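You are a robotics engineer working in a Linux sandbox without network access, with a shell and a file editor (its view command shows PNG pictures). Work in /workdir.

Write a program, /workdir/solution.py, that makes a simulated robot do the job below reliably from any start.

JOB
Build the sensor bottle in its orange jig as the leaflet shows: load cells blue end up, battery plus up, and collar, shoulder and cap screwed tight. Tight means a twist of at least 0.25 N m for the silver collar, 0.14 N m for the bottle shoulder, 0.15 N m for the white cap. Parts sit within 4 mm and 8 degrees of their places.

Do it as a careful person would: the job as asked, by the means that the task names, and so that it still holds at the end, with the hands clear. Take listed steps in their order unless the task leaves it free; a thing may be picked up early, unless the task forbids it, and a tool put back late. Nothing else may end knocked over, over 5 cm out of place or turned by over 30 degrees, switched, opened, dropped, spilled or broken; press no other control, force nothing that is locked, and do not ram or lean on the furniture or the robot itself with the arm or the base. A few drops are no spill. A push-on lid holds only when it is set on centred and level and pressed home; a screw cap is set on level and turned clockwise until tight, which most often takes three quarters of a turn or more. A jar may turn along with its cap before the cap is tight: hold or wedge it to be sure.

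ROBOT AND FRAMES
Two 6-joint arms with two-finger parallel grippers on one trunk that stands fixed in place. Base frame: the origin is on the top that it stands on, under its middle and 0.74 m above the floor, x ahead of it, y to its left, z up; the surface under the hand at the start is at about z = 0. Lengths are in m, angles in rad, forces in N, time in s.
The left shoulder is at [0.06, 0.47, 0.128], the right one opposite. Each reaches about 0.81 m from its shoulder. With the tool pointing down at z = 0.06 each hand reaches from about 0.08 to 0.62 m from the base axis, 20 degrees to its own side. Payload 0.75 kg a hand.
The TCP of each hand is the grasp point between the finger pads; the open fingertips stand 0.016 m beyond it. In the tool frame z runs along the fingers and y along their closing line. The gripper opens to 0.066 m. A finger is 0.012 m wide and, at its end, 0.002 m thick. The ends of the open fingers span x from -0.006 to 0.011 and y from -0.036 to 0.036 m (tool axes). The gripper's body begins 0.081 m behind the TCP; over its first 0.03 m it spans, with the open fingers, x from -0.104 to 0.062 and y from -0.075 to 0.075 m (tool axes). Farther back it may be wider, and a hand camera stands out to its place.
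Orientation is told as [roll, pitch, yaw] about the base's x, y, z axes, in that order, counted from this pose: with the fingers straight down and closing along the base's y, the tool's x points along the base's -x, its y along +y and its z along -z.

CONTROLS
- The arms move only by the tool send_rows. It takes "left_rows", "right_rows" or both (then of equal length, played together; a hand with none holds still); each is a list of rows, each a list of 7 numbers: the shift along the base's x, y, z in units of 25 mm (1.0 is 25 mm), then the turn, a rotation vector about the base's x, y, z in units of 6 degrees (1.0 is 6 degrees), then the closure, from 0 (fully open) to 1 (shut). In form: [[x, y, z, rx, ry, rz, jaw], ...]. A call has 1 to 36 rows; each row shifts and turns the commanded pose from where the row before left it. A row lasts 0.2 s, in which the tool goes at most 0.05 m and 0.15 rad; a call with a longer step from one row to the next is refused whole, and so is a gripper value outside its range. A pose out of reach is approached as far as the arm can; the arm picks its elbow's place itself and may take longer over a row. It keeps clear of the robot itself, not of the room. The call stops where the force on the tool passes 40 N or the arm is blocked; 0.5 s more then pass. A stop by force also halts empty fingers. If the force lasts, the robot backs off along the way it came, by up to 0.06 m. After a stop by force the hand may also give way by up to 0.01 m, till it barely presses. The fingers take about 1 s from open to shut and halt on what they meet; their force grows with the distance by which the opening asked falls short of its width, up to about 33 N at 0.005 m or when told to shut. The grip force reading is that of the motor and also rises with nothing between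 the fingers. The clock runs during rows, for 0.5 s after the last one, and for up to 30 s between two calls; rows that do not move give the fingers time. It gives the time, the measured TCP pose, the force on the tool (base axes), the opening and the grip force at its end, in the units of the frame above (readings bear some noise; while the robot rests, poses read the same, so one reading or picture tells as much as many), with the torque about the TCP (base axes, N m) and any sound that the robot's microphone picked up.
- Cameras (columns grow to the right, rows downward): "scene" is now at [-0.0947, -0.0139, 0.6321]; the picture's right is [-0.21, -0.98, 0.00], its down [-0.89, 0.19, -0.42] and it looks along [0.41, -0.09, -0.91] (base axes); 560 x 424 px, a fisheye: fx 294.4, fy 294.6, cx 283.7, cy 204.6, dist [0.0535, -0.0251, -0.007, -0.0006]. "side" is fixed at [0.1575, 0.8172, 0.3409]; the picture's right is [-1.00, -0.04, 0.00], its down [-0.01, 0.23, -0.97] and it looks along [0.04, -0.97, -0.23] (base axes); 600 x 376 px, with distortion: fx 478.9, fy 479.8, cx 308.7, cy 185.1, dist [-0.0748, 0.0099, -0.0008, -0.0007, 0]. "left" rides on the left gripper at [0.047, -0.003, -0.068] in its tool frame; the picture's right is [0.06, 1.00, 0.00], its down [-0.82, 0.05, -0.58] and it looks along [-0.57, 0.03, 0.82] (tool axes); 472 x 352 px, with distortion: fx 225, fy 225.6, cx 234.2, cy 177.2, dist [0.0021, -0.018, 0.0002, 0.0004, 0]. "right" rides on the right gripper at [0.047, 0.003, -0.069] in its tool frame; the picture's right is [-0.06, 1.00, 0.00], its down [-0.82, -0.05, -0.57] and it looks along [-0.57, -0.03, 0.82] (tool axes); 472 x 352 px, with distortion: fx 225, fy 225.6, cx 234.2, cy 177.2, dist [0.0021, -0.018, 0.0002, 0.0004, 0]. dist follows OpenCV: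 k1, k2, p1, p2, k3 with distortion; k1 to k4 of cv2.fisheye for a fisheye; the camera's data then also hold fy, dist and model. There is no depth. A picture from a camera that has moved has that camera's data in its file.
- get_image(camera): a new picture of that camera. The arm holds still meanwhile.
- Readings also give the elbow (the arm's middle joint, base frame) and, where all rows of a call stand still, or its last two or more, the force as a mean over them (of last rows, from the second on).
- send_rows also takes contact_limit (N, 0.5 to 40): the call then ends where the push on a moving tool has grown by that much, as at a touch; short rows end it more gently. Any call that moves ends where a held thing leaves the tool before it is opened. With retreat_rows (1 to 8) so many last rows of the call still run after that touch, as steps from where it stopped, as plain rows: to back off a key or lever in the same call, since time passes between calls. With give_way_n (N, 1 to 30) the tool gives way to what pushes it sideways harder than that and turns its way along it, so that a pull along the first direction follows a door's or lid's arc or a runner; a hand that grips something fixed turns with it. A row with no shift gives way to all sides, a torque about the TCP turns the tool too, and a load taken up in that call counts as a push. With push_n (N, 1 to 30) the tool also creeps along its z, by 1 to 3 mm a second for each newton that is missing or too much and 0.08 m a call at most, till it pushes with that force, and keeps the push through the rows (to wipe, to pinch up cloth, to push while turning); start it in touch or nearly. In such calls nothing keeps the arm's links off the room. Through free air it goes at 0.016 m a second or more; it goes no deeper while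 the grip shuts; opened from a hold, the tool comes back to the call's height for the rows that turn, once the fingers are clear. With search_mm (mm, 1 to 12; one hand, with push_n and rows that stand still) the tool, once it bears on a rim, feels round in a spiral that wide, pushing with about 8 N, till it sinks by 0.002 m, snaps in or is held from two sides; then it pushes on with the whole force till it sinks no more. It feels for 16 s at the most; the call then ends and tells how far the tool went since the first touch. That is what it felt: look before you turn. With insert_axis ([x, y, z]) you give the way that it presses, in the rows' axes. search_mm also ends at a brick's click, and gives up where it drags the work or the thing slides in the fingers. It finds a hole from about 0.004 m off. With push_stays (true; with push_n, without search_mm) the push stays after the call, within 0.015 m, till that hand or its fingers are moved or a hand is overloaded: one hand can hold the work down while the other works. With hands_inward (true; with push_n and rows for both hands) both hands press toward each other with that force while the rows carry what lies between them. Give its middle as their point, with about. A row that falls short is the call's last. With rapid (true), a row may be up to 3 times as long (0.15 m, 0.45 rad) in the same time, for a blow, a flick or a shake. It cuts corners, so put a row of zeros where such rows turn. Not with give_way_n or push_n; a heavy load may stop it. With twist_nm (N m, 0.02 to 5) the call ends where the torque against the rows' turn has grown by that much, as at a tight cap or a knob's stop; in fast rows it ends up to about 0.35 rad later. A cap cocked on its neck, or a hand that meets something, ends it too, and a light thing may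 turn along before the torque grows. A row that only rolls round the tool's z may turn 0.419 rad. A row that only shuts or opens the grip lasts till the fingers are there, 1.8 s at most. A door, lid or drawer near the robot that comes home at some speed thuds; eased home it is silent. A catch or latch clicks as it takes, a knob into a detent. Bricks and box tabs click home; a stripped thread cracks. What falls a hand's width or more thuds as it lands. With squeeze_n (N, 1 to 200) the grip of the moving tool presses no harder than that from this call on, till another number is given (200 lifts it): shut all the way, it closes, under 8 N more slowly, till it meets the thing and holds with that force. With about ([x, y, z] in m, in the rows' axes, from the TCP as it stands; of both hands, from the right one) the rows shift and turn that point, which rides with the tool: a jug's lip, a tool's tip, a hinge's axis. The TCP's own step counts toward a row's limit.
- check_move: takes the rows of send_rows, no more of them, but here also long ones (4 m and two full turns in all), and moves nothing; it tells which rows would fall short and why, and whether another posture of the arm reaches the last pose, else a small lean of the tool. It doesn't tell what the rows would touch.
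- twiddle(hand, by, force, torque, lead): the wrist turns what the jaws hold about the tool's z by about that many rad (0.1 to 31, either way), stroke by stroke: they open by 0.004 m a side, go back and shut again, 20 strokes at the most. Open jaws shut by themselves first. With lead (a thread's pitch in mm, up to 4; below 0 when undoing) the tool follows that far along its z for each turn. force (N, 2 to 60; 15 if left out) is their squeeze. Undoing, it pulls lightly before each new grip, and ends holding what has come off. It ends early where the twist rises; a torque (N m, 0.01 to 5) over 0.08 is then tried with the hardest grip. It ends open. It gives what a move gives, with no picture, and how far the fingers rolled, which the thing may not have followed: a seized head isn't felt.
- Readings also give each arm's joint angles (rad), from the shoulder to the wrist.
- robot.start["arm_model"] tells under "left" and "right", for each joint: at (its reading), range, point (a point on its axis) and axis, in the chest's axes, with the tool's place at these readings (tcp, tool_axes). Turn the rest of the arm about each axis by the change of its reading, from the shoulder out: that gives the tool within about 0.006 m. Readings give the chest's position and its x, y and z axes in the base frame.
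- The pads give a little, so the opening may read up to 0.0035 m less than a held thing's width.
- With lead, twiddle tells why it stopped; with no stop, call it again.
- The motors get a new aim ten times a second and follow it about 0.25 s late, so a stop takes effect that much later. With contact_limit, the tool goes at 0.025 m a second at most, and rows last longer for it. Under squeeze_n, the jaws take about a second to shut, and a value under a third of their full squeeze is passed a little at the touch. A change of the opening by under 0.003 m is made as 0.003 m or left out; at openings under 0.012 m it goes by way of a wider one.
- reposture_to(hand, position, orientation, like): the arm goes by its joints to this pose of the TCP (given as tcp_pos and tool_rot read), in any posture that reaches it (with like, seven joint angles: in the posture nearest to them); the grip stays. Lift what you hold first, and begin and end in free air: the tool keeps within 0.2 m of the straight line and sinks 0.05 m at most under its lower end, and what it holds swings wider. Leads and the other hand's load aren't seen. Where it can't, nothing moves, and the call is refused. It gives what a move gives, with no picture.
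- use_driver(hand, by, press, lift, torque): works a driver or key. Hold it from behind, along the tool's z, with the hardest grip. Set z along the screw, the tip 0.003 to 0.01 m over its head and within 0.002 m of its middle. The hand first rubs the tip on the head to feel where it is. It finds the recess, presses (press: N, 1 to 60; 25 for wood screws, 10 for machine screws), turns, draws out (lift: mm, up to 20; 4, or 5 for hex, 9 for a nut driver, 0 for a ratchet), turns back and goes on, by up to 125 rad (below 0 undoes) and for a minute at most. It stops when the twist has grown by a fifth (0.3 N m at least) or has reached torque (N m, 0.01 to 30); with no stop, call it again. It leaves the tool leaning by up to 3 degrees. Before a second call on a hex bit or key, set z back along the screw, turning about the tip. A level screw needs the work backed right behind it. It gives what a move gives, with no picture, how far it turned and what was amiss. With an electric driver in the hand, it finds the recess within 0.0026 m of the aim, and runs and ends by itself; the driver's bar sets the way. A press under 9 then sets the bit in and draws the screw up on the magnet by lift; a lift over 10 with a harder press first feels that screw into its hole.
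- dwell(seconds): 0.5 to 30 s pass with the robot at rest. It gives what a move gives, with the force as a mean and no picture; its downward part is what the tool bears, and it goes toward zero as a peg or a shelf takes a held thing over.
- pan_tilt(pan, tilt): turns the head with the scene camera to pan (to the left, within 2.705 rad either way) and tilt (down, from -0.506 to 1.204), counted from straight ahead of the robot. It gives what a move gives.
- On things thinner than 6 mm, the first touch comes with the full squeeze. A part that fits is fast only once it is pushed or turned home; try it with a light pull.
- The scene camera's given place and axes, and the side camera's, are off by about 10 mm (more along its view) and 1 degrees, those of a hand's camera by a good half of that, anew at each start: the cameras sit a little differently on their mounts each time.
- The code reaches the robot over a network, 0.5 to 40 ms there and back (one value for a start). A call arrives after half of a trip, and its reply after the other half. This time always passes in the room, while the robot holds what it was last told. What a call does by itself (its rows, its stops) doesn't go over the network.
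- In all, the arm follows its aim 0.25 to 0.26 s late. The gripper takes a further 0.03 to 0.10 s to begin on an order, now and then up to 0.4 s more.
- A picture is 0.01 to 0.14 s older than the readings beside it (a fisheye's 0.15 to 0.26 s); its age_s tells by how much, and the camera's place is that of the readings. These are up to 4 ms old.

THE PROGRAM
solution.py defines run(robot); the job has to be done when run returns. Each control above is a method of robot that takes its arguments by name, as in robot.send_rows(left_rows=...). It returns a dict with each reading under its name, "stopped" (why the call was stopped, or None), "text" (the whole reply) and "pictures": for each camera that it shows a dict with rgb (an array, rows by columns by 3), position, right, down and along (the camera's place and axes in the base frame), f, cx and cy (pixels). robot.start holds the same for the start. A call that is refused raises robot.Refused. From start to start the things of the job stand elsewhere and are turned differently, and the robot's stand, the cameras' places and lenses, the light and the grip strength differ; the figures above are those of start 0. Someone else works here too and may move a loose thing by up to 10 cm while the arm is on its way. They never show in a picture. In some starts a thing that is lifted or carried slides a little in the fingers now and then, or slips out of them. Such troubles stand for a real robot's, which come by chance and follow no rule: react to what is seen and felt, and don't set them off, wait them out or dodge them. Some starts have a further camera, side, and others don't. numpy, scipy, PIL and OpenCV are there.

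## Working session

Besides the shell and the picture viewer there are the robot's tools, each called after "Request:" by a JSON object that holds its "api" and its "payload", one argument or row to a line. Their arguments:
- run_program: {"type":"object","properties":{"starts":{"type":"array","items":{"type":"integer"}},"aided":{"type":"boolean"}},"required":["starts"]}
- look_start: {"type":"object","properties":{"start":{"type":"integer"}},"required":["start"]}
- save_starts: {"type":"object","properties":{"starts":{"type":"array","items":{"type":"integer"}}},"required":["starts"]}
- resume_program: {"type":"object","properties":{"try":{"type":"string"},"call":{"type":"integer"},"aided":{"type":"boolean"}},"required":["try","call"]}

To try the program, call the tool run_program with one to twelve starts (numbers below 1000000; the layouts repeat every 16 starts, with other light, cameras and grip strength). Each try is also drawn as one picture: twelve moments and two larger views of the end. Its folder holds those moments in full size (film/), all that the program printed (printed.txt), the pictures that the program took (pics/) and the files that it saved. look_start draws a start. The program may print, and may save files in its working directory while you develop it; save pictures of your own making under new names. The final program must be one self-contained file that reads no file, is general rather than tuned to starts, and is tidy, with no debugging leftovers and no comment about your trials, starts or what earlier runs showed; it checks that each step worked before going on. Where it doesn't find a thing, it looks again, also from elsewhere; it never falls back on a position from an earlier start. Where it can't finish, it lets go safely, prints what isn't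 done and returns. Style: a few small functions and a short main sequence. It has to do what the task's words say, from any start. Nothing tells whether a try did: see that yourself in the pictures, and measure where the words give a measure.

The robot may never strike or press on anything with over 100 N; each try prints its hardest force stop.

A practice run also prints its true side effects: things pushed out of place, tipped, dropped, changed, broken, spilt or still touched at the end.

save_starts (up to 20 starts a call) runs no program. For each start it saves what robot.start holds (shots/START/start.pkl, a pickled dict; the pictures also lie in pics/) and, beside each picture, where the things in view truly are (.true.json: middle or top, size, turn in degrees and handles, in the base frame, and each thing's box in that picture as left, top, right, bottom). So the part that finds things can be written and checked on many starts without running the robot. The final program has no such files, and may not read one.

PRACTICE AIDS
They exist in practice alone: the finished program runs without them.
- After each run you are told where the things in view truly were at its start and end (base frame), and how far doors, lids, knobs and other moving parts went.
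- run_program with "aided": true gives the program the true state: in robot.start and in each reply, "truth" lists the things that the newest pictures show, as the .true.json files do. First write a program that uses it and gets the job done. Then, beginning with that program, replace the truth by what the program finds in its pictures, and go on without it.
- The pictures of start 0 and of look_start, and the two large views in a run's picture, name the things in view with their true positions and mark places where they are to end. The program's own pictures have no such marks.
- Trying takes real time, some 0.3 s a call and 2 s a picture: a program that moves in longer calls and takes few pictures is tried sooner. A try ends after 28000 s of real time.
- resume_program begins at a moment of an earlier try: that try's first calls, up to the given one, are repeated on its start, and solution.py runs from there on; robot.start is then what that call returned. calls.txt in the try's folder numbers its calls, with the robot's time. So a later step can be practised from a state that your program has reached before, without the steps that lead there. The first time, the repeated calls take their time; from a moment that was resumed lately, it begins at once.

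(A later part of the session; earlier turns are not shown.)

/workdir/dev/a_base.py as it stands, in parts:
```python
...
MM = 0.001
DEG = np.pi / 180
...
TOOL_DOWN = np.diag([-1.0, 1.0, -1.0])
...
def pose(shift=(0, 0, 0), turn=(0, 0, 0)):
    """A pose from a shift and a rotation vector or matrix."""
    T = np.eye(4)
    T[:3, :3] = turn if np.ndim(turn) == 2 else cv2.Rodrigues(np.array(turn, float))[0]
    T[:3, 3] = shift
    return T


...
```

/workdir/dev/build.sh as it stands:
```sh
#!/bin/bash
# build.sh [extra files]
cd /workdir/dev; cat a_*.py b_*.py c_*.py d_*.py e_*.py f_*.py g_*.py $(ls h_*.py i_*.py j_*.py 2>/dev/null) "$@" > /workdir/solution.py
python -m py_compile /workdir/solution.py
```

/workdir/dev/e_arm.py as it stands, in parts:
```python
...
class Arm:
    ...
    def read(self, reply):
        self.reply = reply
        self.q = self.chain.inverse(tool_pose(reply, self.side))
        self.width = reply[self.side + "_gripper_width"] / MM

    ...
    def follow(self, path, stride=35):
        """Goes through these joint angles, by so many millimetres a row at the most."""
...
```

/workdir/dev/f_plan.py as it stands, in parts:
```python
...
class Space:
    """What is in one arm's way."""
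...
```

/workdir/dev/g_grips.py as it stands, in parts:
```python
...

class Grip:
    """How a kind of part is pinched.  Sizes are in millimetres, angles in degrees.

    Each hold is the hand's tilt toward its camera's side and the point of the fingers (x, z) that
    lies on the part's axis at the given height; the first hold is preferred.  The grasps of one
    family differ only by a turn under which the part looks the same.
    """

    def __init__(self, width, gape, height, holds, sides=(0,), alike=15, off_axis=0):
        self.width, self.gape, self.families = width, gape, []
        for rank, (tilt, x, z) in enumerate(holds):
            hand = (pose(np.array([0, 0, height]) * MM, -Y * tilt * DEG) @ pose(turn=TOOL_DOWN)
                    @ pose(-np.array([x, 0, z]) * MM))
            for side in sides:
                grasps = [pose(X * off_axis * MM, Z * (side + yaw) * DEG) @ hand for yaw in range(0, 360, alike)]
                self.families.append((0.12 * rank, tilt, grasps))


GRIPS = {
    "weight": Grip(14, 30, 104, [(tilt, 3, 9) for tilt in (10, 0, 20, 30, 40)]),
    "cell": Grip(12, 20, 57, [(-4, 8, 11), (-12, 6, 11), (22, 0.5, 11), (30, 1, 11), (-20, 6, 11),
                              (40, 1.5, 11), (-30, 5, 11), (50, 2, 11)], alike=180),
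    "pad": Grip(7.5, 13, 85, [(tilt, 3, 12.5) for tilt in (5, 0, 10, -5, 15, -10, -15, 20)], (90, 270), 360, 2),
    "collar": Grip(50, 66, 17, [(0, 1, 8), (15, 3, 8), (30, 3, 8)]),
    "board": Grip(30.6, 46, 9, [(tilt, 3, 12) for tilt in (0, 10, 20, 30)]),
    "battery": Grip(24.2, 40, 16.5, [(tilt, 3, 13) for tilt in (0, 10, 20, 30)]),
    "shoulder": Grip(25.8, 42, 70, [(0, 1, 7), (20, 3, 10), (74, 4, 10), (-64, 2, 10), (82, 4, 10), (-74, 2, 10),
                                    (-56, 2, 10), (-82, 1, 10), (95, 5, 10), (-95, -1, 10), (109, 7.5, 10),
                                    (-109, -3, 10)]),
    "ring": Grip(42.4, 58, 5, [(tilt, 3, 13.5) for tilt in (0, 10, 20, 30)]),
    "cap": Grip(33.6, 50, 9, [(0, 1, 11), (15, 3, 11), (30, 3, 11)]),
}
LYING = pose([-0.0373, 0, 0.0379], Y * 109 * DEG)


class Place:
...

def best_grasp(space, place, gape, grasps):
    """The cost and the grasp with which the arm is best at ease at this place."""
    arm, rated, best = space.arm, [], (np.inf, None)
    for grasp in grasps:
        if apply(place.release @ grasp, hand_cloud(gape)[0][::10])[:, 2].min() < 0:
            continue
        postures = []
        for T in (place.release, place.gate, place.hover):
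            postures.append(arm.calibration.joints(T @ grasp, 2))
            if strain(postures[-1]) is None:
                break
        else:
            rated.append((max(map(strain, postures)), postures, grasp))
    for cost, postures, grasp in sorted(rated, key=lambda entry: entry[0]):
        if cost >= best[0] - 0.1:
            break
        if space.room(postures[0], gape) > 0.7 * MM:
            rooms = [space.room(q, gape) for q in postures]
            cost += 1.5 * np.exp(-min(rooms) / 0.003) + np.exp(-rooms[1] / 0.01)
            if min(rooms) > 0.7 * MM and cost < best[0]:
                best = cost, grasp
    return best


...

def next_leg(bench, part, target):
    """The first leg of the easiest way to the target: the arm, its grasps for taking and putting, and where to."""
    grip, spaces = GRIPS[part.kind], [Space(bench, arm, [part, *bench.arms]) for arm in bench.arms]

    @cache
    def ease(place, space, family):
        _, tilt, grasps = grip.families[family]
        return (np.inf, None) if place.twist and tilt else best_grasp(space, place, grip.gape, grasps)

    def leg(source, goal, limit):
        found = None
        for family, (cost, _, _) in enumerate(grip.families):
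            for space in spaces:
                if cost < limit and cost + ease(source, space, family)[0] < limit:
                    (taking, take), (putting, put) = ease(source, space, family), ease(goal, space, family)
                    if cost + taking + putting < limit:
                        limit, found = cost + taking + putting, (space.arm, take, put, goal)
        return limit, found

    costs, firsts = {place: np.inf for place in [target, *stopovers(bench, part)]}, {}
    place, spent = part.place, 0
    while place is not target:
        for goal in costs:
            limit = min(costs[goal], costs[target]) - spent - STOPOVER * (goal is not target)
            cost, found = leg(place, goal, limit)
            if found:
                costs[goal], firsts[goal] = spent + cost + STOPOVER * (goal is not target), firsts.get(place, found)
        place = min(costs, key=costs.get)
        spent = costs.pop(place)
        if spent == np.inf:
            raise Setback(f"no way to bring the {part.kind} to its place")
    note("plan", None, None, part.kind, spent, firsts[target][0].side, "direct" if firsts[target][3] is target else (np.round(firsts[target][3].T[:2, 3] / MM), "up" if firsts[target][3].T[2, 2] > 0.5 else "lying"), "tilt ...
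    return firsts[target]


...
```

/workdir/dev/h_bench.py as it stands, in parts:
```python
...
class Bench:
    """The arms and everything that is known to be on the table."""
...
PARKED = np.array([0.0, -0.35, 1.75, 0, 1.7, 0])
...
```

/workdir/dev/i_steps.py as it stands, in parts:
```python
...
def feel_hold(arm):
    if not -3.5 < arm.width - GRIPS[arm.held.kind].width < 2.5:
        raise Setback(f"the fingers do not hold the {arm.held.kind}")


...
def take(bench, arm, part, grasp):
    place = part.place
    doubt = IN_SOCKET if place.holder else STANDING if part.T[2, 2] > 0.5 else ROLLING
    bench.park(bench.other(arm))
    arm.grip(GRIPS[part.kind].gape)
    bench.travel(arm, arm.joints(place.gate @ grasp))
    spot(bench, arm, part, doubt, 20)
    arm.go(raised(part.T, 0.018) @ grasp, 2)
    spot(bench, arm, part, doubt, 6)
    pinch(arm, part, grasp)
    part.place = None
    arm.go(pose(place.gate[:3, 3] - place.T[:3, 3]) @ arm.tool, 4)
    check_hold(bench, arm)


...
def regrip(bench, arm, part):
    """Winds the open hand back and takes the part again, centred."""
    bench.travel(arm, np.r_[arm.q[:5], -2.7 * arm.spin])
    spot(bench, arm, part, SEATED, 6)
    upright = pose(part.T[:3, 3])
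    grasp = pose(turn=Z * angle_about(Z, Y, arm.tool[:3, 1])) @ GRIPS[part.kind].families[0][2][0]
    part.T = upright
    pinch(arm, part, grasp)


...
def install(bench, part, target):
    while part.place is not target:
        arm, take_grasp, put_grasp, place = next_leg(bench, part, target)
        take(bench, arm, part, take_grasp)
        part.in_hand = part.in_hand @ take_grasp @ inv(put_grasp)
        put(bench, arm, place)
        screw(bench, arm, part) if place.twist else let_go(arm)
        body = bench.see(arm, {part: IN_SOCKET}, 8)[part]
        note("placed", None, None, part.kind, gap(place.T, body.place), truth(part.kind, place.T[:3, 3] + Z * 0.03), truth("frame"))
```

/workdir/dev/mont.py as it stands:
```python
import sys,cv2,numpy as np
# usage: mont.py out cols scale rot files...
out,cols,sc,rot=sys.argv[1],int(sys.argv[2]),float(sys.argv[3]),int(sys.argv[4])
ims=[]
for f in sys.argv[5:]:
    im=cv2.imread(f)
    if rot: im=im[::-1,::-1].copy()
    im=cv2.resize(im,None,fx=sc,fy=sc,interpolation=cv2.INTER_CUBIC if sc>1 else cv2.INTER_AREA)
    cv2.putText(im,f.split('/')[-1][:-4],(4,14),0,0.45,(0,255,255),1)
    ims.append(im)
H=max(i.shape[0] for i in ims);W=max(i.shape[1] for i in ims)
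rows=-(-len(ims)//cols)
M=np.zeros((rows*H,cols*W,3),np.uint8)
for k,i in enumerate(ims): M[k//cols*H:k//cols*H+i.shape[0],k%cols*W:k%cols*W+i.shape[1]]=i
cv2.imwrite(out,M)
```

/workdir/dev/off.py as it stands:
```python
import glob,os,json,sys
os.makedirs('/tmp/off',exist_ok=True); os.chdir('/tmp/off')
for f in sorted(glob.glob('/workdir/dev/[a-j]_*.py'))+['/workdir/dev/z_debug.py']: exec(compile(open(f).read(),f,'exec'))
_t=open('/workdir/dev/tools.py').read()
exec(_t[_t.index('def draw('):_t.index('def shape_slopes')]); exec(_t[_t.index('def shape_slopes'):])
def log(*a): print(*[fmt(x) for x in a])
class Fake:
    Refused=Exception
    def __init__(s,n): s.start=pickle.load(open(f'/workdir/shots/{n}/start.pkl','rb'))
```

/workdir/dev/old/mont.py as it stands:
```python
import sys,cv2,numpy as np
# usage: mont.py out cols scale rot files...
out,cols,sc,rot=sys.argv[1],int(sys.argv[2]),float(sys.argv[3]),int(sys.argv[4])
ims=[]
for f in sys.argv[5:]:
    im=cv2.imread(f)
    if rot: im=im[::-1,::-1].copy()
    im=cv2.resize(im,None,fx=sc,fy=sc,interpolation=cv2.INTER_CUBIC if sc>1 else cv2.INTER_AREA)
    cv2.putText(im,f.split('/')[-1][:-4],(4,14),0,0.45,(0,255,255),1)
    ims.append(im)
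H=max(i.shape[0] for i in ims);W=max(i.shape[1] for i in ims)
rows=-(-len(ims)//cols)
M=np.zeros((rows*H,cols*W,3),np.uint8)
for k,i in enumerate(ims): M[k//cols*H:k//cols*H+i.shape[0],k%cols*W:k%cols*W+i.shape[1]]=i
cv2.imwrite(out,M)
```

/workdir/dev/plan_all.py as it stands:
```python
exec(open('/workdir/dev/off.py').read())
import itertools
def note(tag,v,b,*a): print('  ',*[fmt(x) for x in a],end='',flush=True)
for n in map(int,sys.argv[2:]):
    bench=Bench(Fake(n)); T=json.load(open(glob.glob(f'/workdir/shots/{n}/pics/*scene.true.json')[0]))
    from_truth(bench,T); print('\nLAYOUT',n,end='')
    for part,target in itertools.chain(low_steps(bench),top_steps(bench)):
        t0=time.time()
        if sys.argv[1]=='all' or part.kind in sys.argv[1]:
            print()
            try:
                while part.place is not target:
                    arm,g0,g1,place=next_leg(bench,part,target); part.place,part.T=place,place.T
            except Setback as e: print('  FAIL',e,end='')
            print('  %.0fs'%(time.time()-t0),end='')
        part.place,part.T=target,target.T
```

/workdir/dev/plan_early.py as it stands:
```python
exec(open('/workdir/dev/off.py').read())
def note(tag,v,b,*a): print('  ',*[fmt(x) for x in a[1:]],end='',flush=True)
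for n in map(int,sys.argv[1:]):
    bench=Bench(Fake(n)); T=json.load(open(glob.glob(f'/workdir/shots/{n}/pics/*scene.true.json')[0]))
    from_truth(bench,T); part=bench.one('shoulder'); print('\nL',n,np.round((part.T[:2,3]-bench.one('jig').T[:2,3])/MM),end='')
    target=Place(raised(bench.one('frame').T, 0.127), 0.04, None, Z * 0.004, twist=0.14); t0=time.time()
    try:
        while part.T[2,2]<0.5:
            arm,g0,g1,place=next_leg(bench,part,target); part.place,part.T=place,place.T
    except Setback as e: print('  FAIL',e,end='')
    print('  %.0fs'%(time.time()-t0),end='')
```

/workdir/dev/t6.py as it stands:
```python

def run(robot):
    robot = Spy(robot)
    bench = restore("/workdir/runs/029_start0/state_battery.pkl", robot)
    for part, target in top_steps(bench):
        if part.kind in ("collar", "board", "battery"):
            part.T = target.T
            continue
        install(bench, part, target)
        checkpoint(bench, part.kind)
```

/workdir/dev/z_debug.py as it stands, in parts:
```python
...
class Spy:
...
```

```bash
cd /workdir/dev; python - <<'E'
s=open('g_grips.py').read()
i,j=s.index('class Grip:'),s.index('LYING =')
s=s[:i]+'''class Grip:
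    """One way to pinch a kind of part.  Its grasps differ only by turns under which the part looks the same."""

    def __init__(self, width, gape, tilt, cost, grasps):
        self.width, self.gape, self.tilt, self.cost, self.grasps = width, gape, tilt, cost, grasps


def grips(width, gape, height, holds, sides=(0,), alike=15, off_axis=0):
    """Grips of this width at this height of a part, in millimetres and degrees.

    Each hold is the hand's tilt toward its camera's side and the point of the fingers (x, z) that
    lies on the part's axis; the first hold is preferred.
    """
    for rank, (tilt, x, z) in enumerate(holds):
        hand = pose(Z * height * MM, -Y * tilt * DEG) @ pose(turn=TOOL_DOWN) @ pose(-np.array([x, 0, z]) * MM)
        for side in sides:
            grasps = [pose(X * off_axis * MM, Z * (side + yaw) * DEG) @ hand for yaw in range(0, 360, alike)]
            yield Grip(width, gape, tilt, 0.12 * rank + 0.1 * max(0, 12 - gape + width), grasps)


GRIPS = {
    "weight": [*grips(14, 30, 104, [(tilt, 3, 9) for tilt in (10, 0, 20, 30, 40)])],
    "cell": [*grips(12, 20, 57, [(-4, 8, 11), (-12, 6, 11), (22, 0.5, 11), (30, 1, 11), (-20, 6, 11),
                                 (40, 1.5, 11), (-30, 5, 11), (50, 2, 11)], alike=180)],
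    "pad": [*grips(7.5, 13, 85, [(tilt, 3, 12.5) for tilt in (5, 0, 10, -5, 15, -10, -15, 20)], (90, 270), 360, 2)],
    "collar": [*grips(50, 66, 17, [(0, 1, 8), (15, 3, 8), (30, 3, 8), (45, 3, 8)])],
    "board": [*grips(30.6, 46, 9, [(tilt, 3, 12) for tilt in (0, 10, 20, 30, 40)])],
    "battery": [*grips(24.2, 40, 16.5, [(tilt, 3, 13) for tilt in (0, 10, 20, 30, 40)])],
    "shoulder": [*grips(25.8, 42, 70, [(0, 1, 7), (20, 3, 10), (74, 4, 10), (-64, 2, 10), (82, 4, 10), (-74, 2, 10),
                                       (56, 4, 10), (-56, 2, 10), (95, 5, 10), (-95, -1, 10), (109, 7.5, 10)]),
                 *grips(61.6, 66, 16, [(tilt, 3, 10) for tilt in (109, -109, 90, -90, 128, -128, 75, -143)])],
    "ring": [*grips(42.4, 58, 5, [(tilt, 3, 13.5) for tilt in (0, 10, 20, 30, 40)])],
    "cap": [*grips(33.6, 50, 9, [(0, 1, 11), (15, 3, 11), (30, 3, 11), (45, 3, 11)])],
}
'''+s[j:]
s=s.replace("def best_grasp(space, place, gape, grasps):","def best_grasp(space, place, grip):").replace('''    arm, rated, best = space.arm, [], (np.inf, None)
    for grasp in grasps:
''','''    arm, gape, rated, best = space.arm, grip.gape, [], (np.inf, None)
    if place.twist and grip.tilt:
        return best
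    for grasp in grip.grasps:
''')
i,j=s.index('def next_leg('),s.index('    costs, firsts =')
s=s[:i]+'''def next_leg(bench, part, target):
    """The first leg of the easiest way to the target: arm, grip, grasps for taking and putting, and place."""
    spaces, ease = [Space(bench, arm, [part, *bench.arms]) for arm in bench.arms], cache(best_grasp)

    def leg(source, goal, limit):
        found = None
        for grip in GRIPS[part.kind]:
            for space in spaces:
                if grip.cost < limit and grip.cost + ease(space, source, grip)[0] < limit:
                    (taking, take), (putting, put) = ease(space, source, grip), ease(space, goal, grip)
                    if grip.cost + taking + putting < limit:
                        limit, found = grip.cost + taking + putting, (space.arm, grip, take, put, goal)
        return limit, found

'''+s[j:]
i,j=s.index('    note("plan"'),s.index('    return firsts[target]')
s=s[:i]+'    note("plan", None, None, part.kind, spent, describe(firsts[target], target))\n'+s[j:]
open('g_grips.py','w').write(s)
s=open('z_debug.py').read()
s+='''def describe(leg, target):
    arm, grip, take, put, place = leg
    return "%s w%.0f t%d -> %s" % (arm.side, grip.width, grip.tilt, "direct" if place is target else "%s %s" % (np.round(place.T[:2, 3] / MM).astype(int), "up" if place.T[2, 2] > 0.5 else "lying"))
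'''
open('z_debug.py','w').write(s)
s=open('i_steps.py').read()
s=s.replace("GRIPS[arm.held.kind].width","arm.held.grip.width").replace("GRIPS[part.kind].gape","part.grip.gape").replace("GRIPS[part.kind].families[0][2][0]","part.grip.grasps[0]")
s=s.replace("arm, take_grasp, put_grasp, place = next_leg","arm, part.grip, take_grasp, put_grasp, place = next_leg")
open('i_steps.py','w').write(s)
for f in ('plan_all.py','plan_early.py'):
    s=open(f).read().replace("arm,g0,g1,place=","arm,grip,g0,g1,place="); open(f,'w').write(s)
E
cd /workdir; (python dev/plan_all.py shoulder 0 1 2 3 4 5 6 7 > /tmp/a.txt 2>&1 &) ; python dev/plan_all.py shoulder 8 9 10 11 12 13 14 15 | tr -d '\n' | sed 's/LAYOUT/\nL/g; s/shoulder//g'; sleep 15; cat /tmp/a.txt | tr -d '\n' | sed 's/LAYOUT/\nL/g; s/shoulder//g'
```

```text
L 8    2.55 right w26 t-64 -> [ 160 -160] up    0.10 right w26 t0 -> direct  12s
L 9    5.26 right w62 t109 -> [320 -17] lying    2.68 left w26 t-64 -> [320  20] up    0.10 right w26 t0 -> direct  27s
L 10    3.53 left w26 t-64 -> [140 180] up    1.12 left w26 t0 -> direct  11s
L 11    2.84 right w26 t74 -> [ 120 -140] up    0.17 right w26 t0 -> direct  13s
L 12    5.06 left w62 t109 -> [380  37] lying    2.52 right w26 t-64 -> [120 -60] up    0.10 left w26 t0 -> direct  20s
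L 13    3.34 right w26 t74 -> [ 120 -140] up    0.16 right w26 t0 -> direct  15s
L 14    3.91 right w26 t82 -> [ 120 -140] up    0.13 right w26 t0 -> direct  13s
L 15    2.62 right w26 t74 -> [180 -80] up    0.18 left w26 t0 -> direct  9s
L 0    5.35 right w62 t-109 -> [120  97] lying    2.75 left w26 t74 -> [120  60] up    0.17 right w26 t0 -> direct  27s
L 1    2.76 right w26 t74 -> [ 120 -140] up    0.16 right w26 t0 -> direct  6s
L 2    2.42 right w26 t74 -> [140 -40] up    0.10 left w26 t0 -> direct  6s
L 3    2.76 right w26 t74 -> [ 160 -160] up    0.10 right w26 t0 -> direct  17s
L 4    2.70 right w26 t74 -> [200 -80] up    0.13 right w26 t0 -> direct  15s
L 5    2.76 right w26 t74 -> [ 120 -140] up    0.10 right w26 t0 -> direct  17s
L 6    5.10 right w62 t-109 -> [120  97] lying    2.60 left w26 t74 -> [120  60] up    0.10 right w26 t0 -> direct  26s
L 7    3.70 left w26 t74 -> [120  60] up    0.17 right w26 t0 -> direct  13s
```

```bash
cd /workdir/dev; ./build.sh z_debug.py t6.py
```

```text
(no output)
```

Request:
{"api": "resume_program", "payload": {
  "try": "029_start0",
  "call": 323,
  "aided": true
}}

```text
start 0: the program crashed; ended at 583 s after 113 calls; force stops 0; side effects: none; picture: runs/031_start0/film.png
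truly, at the start (base frame, m): load cell middle [0.225, 0.277, 0.038], turned 0.0 degrees; black grip pad middle [0.281, 0.277, 0.051], turned 180.0 degrees; load cell middle [0.225, 0.222, 0.038], turned 0.0 degrees; black grip pad middle [0.281, 0.222, 0.051], turned 180.0 degrees; load cell middle [0.225, 0.167, 0.038], turned 0.0 degrees; black grip pad middle [0.281, 0.167, 0.051], turned 180.0 degrees; load cell middle [0.225, 0.112, 0.038], turned 0.0 degrees; black grip pad middle [0.281, 0.112, 0.051], turned 180.0 degrees; brass weight middle [0.32, -0.125, 0.062], turned -90.0 degrees; purple sensor board middle [0.304, -0.31, 0.007], turned -175.0 degrees; yellow battery middle [0.205, -0.256, 0.011], turned 74.0 degrees; teal light ring middle [0.118, -0.112, 0.005], turned 55.0 degrees; silver collar middle [0.147, 0.007, 0.015], turned 7.0 degrees; bottle shoulder middle [0.362, -0.014, 0.025], turned 66.0 degrees; white cap middle [0.192, -0.125, 0.009], turned -129.0 degrees; bottle frame middle [0.255, -0.02, 0.066], turned -90.0 degrees
truly, at the end (base frame, m): load cell middle [0.225, 0.277, 0.038], turned 0.0 degrees; black grip pad middle [0.281, 0.277, 0.051], turned 180.0 degrees; load cell middle [0.225, 0.222, 0.038], turned 0.0 degrees; black grip pad middle [0.281, 0.222, 0.051], turned 180.0 degrees; load cell middle [0.225, 0.167, 0.038], turned 0.0 degrees; black grip pad middle [0.281, 0.167, 0.051], turned 180.0 degrees; load cell middle [0.225, 0.112, 0.038], turned 0.0 degrees; black grip pad middle [0.281, 0.112, 0.051], turned 180.0 degrees; brass weight middle [0.32, -0.125, 0.062], turned -90.0 degrees; purple sensor board middle [0.254, -0.021, 0.148], turned -145.0 degrees; yellow battery middle [0.254, -0.021, 0.154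], turned 88.0 degrees; teal light ring middle [0.118, -0.112, 0.005], turned 55.0 degrees; silver collar middle [0.255, -0.02, 0.132], turned 44.0 degrees; bottle shoulder middle [0.39, 0.078, 0.04], turned 177.0 degrees; white cap middle [0.192, -0.125, 0.009], turned -129.0 degrees; bottle frame middle [0.255, -0.02, 0.066], turned -90.0 degrees
truly, parts that move: oscilloscope scale knob turns from 0 (shut) to 270 (open) degrees: 0 at the start, 0 to 0 on the way, 0 at the end
Traceback (most recent call last):
  File "solution.py", line 1362, in run
    install(bench, part, target)
    ~~~~~~~^^^^^^^^^^^^^^^^^^^^^
  File "solution.py", line 1225, in install
    take(bench, arm, part, take_grasp)
    ~~~~^^^^^^^^^^^^^^^^^^^^^^^^^^^^^^
  File "solution.py", line 1139, in take
    spot(bench, arm, part, doubt, 20)
    ~~~~^^^^^^^^^^^^^^^^^^^^^^^^^^^^^
  File "solution.py", line 1107, in spot
    raise Setback(f"the {part.kind} is not where it was")
<run_path>.Setback: the shoulder is not where it was
```

```bash
cd /workdir; cat runs/031_start0/log.txt | cut -c1-220
```

```text
 323 plan shoulder 5.79 right w62 t-109 -> [120  97] lying
 326 see shoulder [[ 0.2 -0.9 -0.1] mm [0.3 0.9 0.5] deg] 0.92/173
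 331 see shoulder [[-0.5  0.5 -0.1] mm [ 0.  -0.5 -0.8] deg] 0.88/188
 345 lowered -0.57 [[-1.  -0.9  0.6] mm [-0.9  0.4 -0.4] deg]
 346 gripped 60.00
 348 see shoulder [[0.4 1.8 1.1] mm [-0.4 -0.5  0.8] deg] 0.91/228
 351 see shoulder [[-0.  -0.1  0. ] mm [-0.2  0.1  0.2] deg] 0.90/226
 365 mouth [[0.1 0.2 7.9] mm [0.1 0.  0.1] deg]
 377 PECK shoulder height 0.4 [[-0.1  0.7  0.4] mm [ 1.4 -0.2 -0.1] deg] [0.7, 8.4, 11.1]
 384 see shoulder [[ 0.5  1.4 -0.4] mm [-0.6  0.6  0.2] deg] 0.93/187
 384 placed shoulder [[ 0.5  1.4 -0.4] mm [-0.6  0.6  0.2] deg] [([0.122, 0.062, 0.025], 176.0, 109)] [([0.255, -0.02, 0.066], -90.0, 0)]
 384 plan shoulder 3.08 left w26 t74 -> [380   0] up
 389 see shoulder [[1.3 2.2 0.1] mm [-0.3 -0.  -0.5] deg] 0.93/167
 392 see shoulder [[ 0.  -0.5  0.5] mm [ 1.3 -0.   0.1] deg] 0.88/185
 400 lowered 0.53 [[ 0.6  0.9 -0.5] mm [ 0.5 -0.1  0.3] deg]
 401 gripped 25.30
 404 see shoulder [[-0.3  0.1  1.6] mm [ 0.8 -0.3 -0.3] deg] 0.84/187
 407 see shoulder [[ 0.3  1.  -0.8] mm [ 0.6 -0.2  0.3] deg] 0.72/151
 416 mouth [[-0.6  0.1  8.4] mm [-0.2 -0.1 -0.3] deg]
 423 PECK shoulder height 2.1 [[ 1.6 -1.9  2.1] mm [-0.9 -0.3  0.1] deg] [2.5, -2.5, 5.6]
 431 see shoulder [[ 0.5 -0.2  0.1] mm [3.2 0.5 0.3] deg] 0.68/124
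 431 placed shoulder [[ 0.5 -0.2  0.1] mm [3.2 0.5 0.3] deg] [([0.381, -0.004, 0.04], 176.0, 0)] [([0.255, -0.02, 0.066], -90.0, 0)]
 431 plan shoulder 0.25 right w26 t0 -> direct
 436 see shoulder [[-2.5 19.2  0.2] mm [-0.1 -0.  -0. ] deg] 0.01/3
```

```bash
cd /workdir; python dev/mont.py /tmp/m.png 3 0.5 0 runs/031_start0/ov/{0331,0384,0392,0407,0431,0436}.jpg; cat runs/031_start0/printed.txt | tail -5 | cut -c1-200
```

```text
    spot(bench, arm, part, doubt, 20)
    ~~~~^^^^^^^^^^^^^^^^^^^^^^^^^^^^^
  File "solution.py", line 1107, in spot
    raise Setback(f"the {part.kind} is not where it was")
<run_path>.Setback: the shoulder is not where it was
```

View /tmp/m.png

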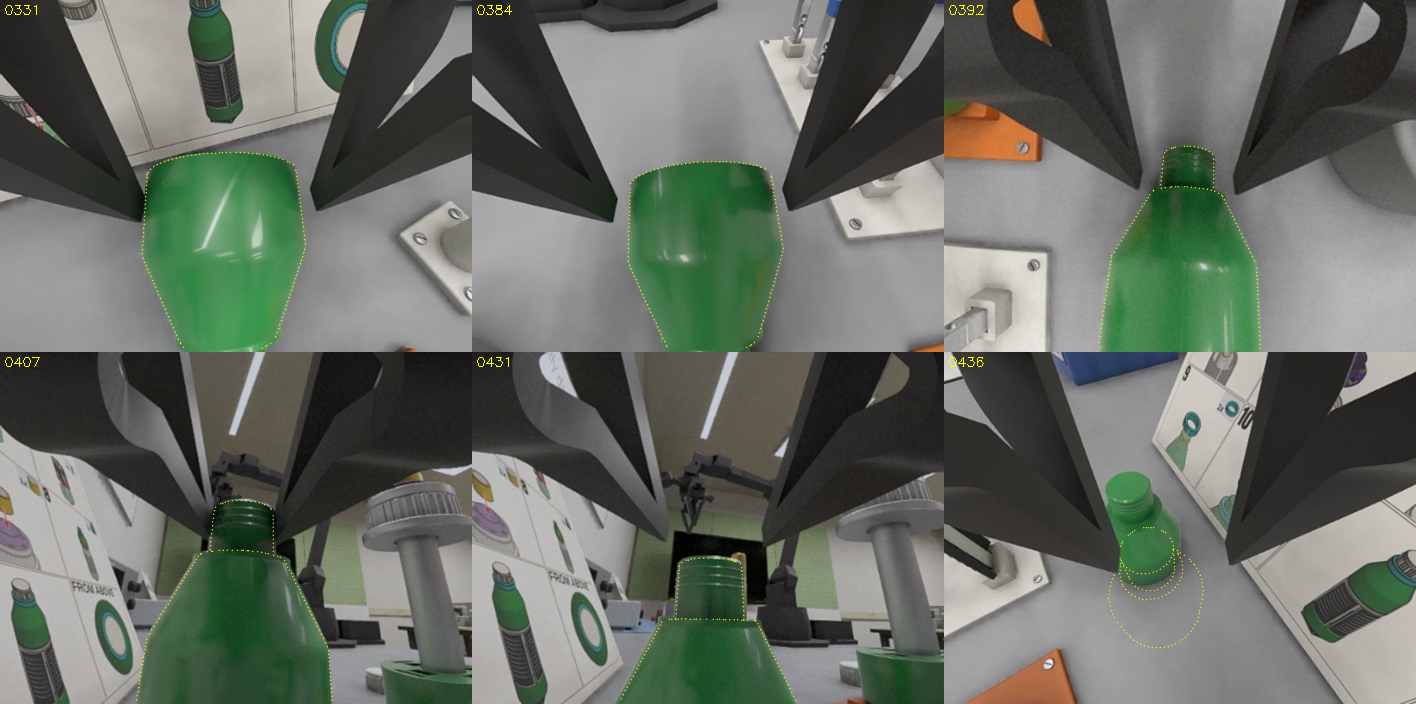

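```bash
cd /workdir; tail -8 runs/031_start0/calls.txt; cat > solution.py <<'E'
def run(robot):
    for k in ("left_tcp_pos","right_tcp_pos","left_force","right_force"): print(k, robot.start[k])
E
```

```text
429 563.0 s send_rows
430 563.8 s send_rows
431 563.8 s get_image
432 572.5 s send_rows
433 574.1 s send_rows
434 575.6 s send_rows
435 582.5 s send_rows
436 582.6 s get_image
```

Request:
{"api": "resume_program", "payload": {
  "try": "031_start0",
  "call": 434
}}

```text
start 0: the program ran to its end; ended at 576 s after 0 calls; force stops 0; side effects: none; picture: runs/032_start0/film.png
truly, at the start (base frame, m): load cell middle [0.225, 0.277, 0.038], turned 0.0 degrees; black grip pad middle [0.281, 0.277, 0.051], turned 180.0 degrees; load cell middle [0.225, 0.222, 0.038], turned 0.0 degrees; black grip pad middle [0.281, 0.222, 0.051], turned 180.0 degrees; load cell middle [0.225, 0.167, 0.038], turned 0.0 degrees; black grip pad middle [0.281, 0.167, 0.051], turned 180.0 degrees; load cell middle [0.225, 0.112, 0.038], turned 0.0 degrees; black grip pad middle [0.281, 0.112, 0.051], turned 180.0 degrees; brass weight middle [0.32, -0.125, 0.062], turned -90.0 degrees; purple sensor board middle [0.304, -0.31, 0.007], turned -175.0 degrees; yellow battery middle [0.205, -0.256, 0.011], turned 74.0 degrees; teal light ring middle [0.118, -0.112, 0.005], turned 55.0 degrees; silver collar middle [0.147, 0.007, 0.015], turned 7.0 degrees; bottle shoulder middle [0.362, -0.014, 0.025], turned 66.0 degrees; white cap middle [0.192, -0.125, 0.009], turned -129.0 degrees; bottle frame middle [0.255, -0.02, 0.066], turned -90.0 degrees
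truly, at the end (base frame, m): load cell middle [0.225, 0.277, 0.038], turned 0.0 degrees; black grip pad middle [0.281, 0.277, 0.051], turned 180.0 degrees; load cell middle [0.225, 0.222, 0.038], turned 0.0 degrees; black grip pad middle [0.281, 0.222, 0.051], turned 180.0 degrees; load cell middle [0.225, 0.167, 0.038], turned 0.0 degrees; black grip pad middle [0.281, 0.167, 0.051], turned 180.0 degrees; load cell middle [0.225, 0.112, 0.038], turned 0.0 degrees; black grip pad middle [0.281, 0.112, 0.051], turned 180.0 degrees; brass weight middle [0.32, -0.125, 0.062], turned -90.0 degrees; purple sensor board middle [0.254, -0.021, 0.148], turned -145.0 degrees; yellow battery middle [0.254, -0.021, 0.154], turned 88.0 degrees; teal light ring middle [0.118, -0.112, 0.005], turned 55.0 degrees; silver collar middle [0.255, -0.02, 0.132], turned 44.0 degrees; bottle shoulder middle [0.381, -0.004, 0.04], turned 176.0 degrees; white cap middle [0.192, -0.125, 0.009], turned -129.0 degrees; oscilloscope scale knob middle [0.509, -0.545, 0.115], turned to 0.0 degrees (shut 0.0, open 270.0)
truly, parts that move: oscilloscope scale knob turns from 0 (shut) to 270 (open) degrees: 0 at the start, 0 to 0 on the way, 0 at the end
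left_tcp_pos [0.3177, 0.4703, 0.2831]
right_tcp_pos [0.3159, -0.4709, 0.2806]
left_force [-1.0, 0.1, 2.1]
right_force [-2.3, -0.3, -1.4]
```

```bash
cd /workdir/dev; cat > t7.py <<'E'

def run(robot):
    robot = Spy(robot)
    bench = Bench(robot)
    for arm in bench.arms:
        arm.follow([np.r_[arm.q[0], PARKED[1:]], PARKED])
    out = []
    for pan, tilt in ((None, None), (-0.5, 1.2)):
        if pan is not None: robot.pan_tilt(pan=pan, tilt=tilt)
        r = robot.get_image(camera="scene")
        out.append((r["pictures"]["scene"], r.get("truth")))
    pickle.dump((robot.start, out), open("survey.pkl", "wb"))
E
./build.sh z_debug.py t7.py; python - <<'E'
import pickle
for n in range(16):
    s=pickle.load(open(f'/workdir/shots/{n}/start.pkl','rb')); print(n,s['head pan, tilt'],s['pictures']['scene']['position'],s['left_tcp_pos'],s['right_tcp_pos'],list(s['pictures']))
E
```

```text
0 [-0.211, 1.138] [-0.0947 -0.0139  0.6321] [0.3577, 0.2162, 0.2357] [0.3486, -0.0508, 0.2335] ['scene', 'right', 'left', 'side']
1 [-0.349, 1.201] [-0.1023 -0.0209  0.6281] [0.3004, 0.1875, 0.2986] [0.2866, -0.0234, 0.2335] ['scene', 'right', 'left', 'side']
2 [-0.147, 1.201] [-0.0992 -0.009   0.6281] [0.3027, 0.3875, 0.2806] [0.3947, -0.4699, 0.2024] ['scene', 'right', 'left', 'side']
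3 [-0.501, 1.091] [-0.098  -0.0339  0.6353] [0.3333, 0.1174, 0.2631] [0.2745, -0.0869, 0.2868] ['scene', 'right', 'left', 'side']
4 [-0.218, 1.196] [-0.0996 -0.0133  0.6284] [0.3239, 0.1404, 0.2355] [0.3215, -0.1433, 0.235] ['scene', 'right', 'left', 'side']
5 [-0.389, 0.918] [-0.0826 -0.0317  0.6486] [0.419, 0.3357, 0.236] [0.2858, -0.0252, 0.2335] ['scene', 'right', 'left', 'side']
6 [-0.073, 1.084] [-0.0889 -0.0052  0.6359] [0.2837, 0.0551, 0.2773] [0.3554, -0.219, 0.2357] ['scene', 'right', 'left', 'side']
7 [-0.323, 0.995] [-0.0858 -0.0248  0.6425] [0.354, 0.2224, 0.236] [0.3338, -0.1123, 0.2636] ['scene', 'right', 'left', 'side']
8 [0.051, 1.134] [-0.093   0.0034  0.6323] [0.32, 0.1503, 0.2355] [0.3304, -0.121, 0.2349] ['scene', 'right', 'left', 'side']
9 [0.475, 1.201] [-0.1054  0.0281  0.6281] [0.3297, 0.1276, 0.265] [0.337, -0.1005, 0.2348] ['scene', 'right', 'left', 'side']
10 [-0.033, 1.201] [-0.0987 -0.002   0.6281] [0.2827, 0.3093, 0.3371] [0.3944, -0.47, 0.2019] ['scene', 'right', 'left', 'side']
11 [-0.476, 1.143] [-0.1011 -0.0304  0.6317] [0.3219, 0.145, 0.2356] [0.3362, -0.1044, 0.2345] ['scene', 'right', 'left', 'side']
12 [0.141, 1.201] [-0.0992  0.0086  0.6281] [0.3108, 0.4855, 0.2578] [0.3949, -0.4699, 0.2022] ['scene', 'right', 'left', 'side']
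13 [0.047, 1.14] [-0.0934  0.0032  0.6319] [0.3163, 0.1575, 0.2734] [0.2754, -0.0839, 0.2841] ['scene', 'right', 'left', 'side']
14 [-0.623, 1.201] [-0.1102 -0.0358  0.6281] [0.3911, 0.3899, 0.2915] [0.2873, -0.0055, 0.2335] ['scene', 'right', 'left', 'side']
15 [-0.272, 1.105] [-0.0931 -0.0187  0.6343] [0.337, 0.292, 0.2364] [0.2859, -0.0282, 0.234] ['scene', 'right', 'left', 'side']
```

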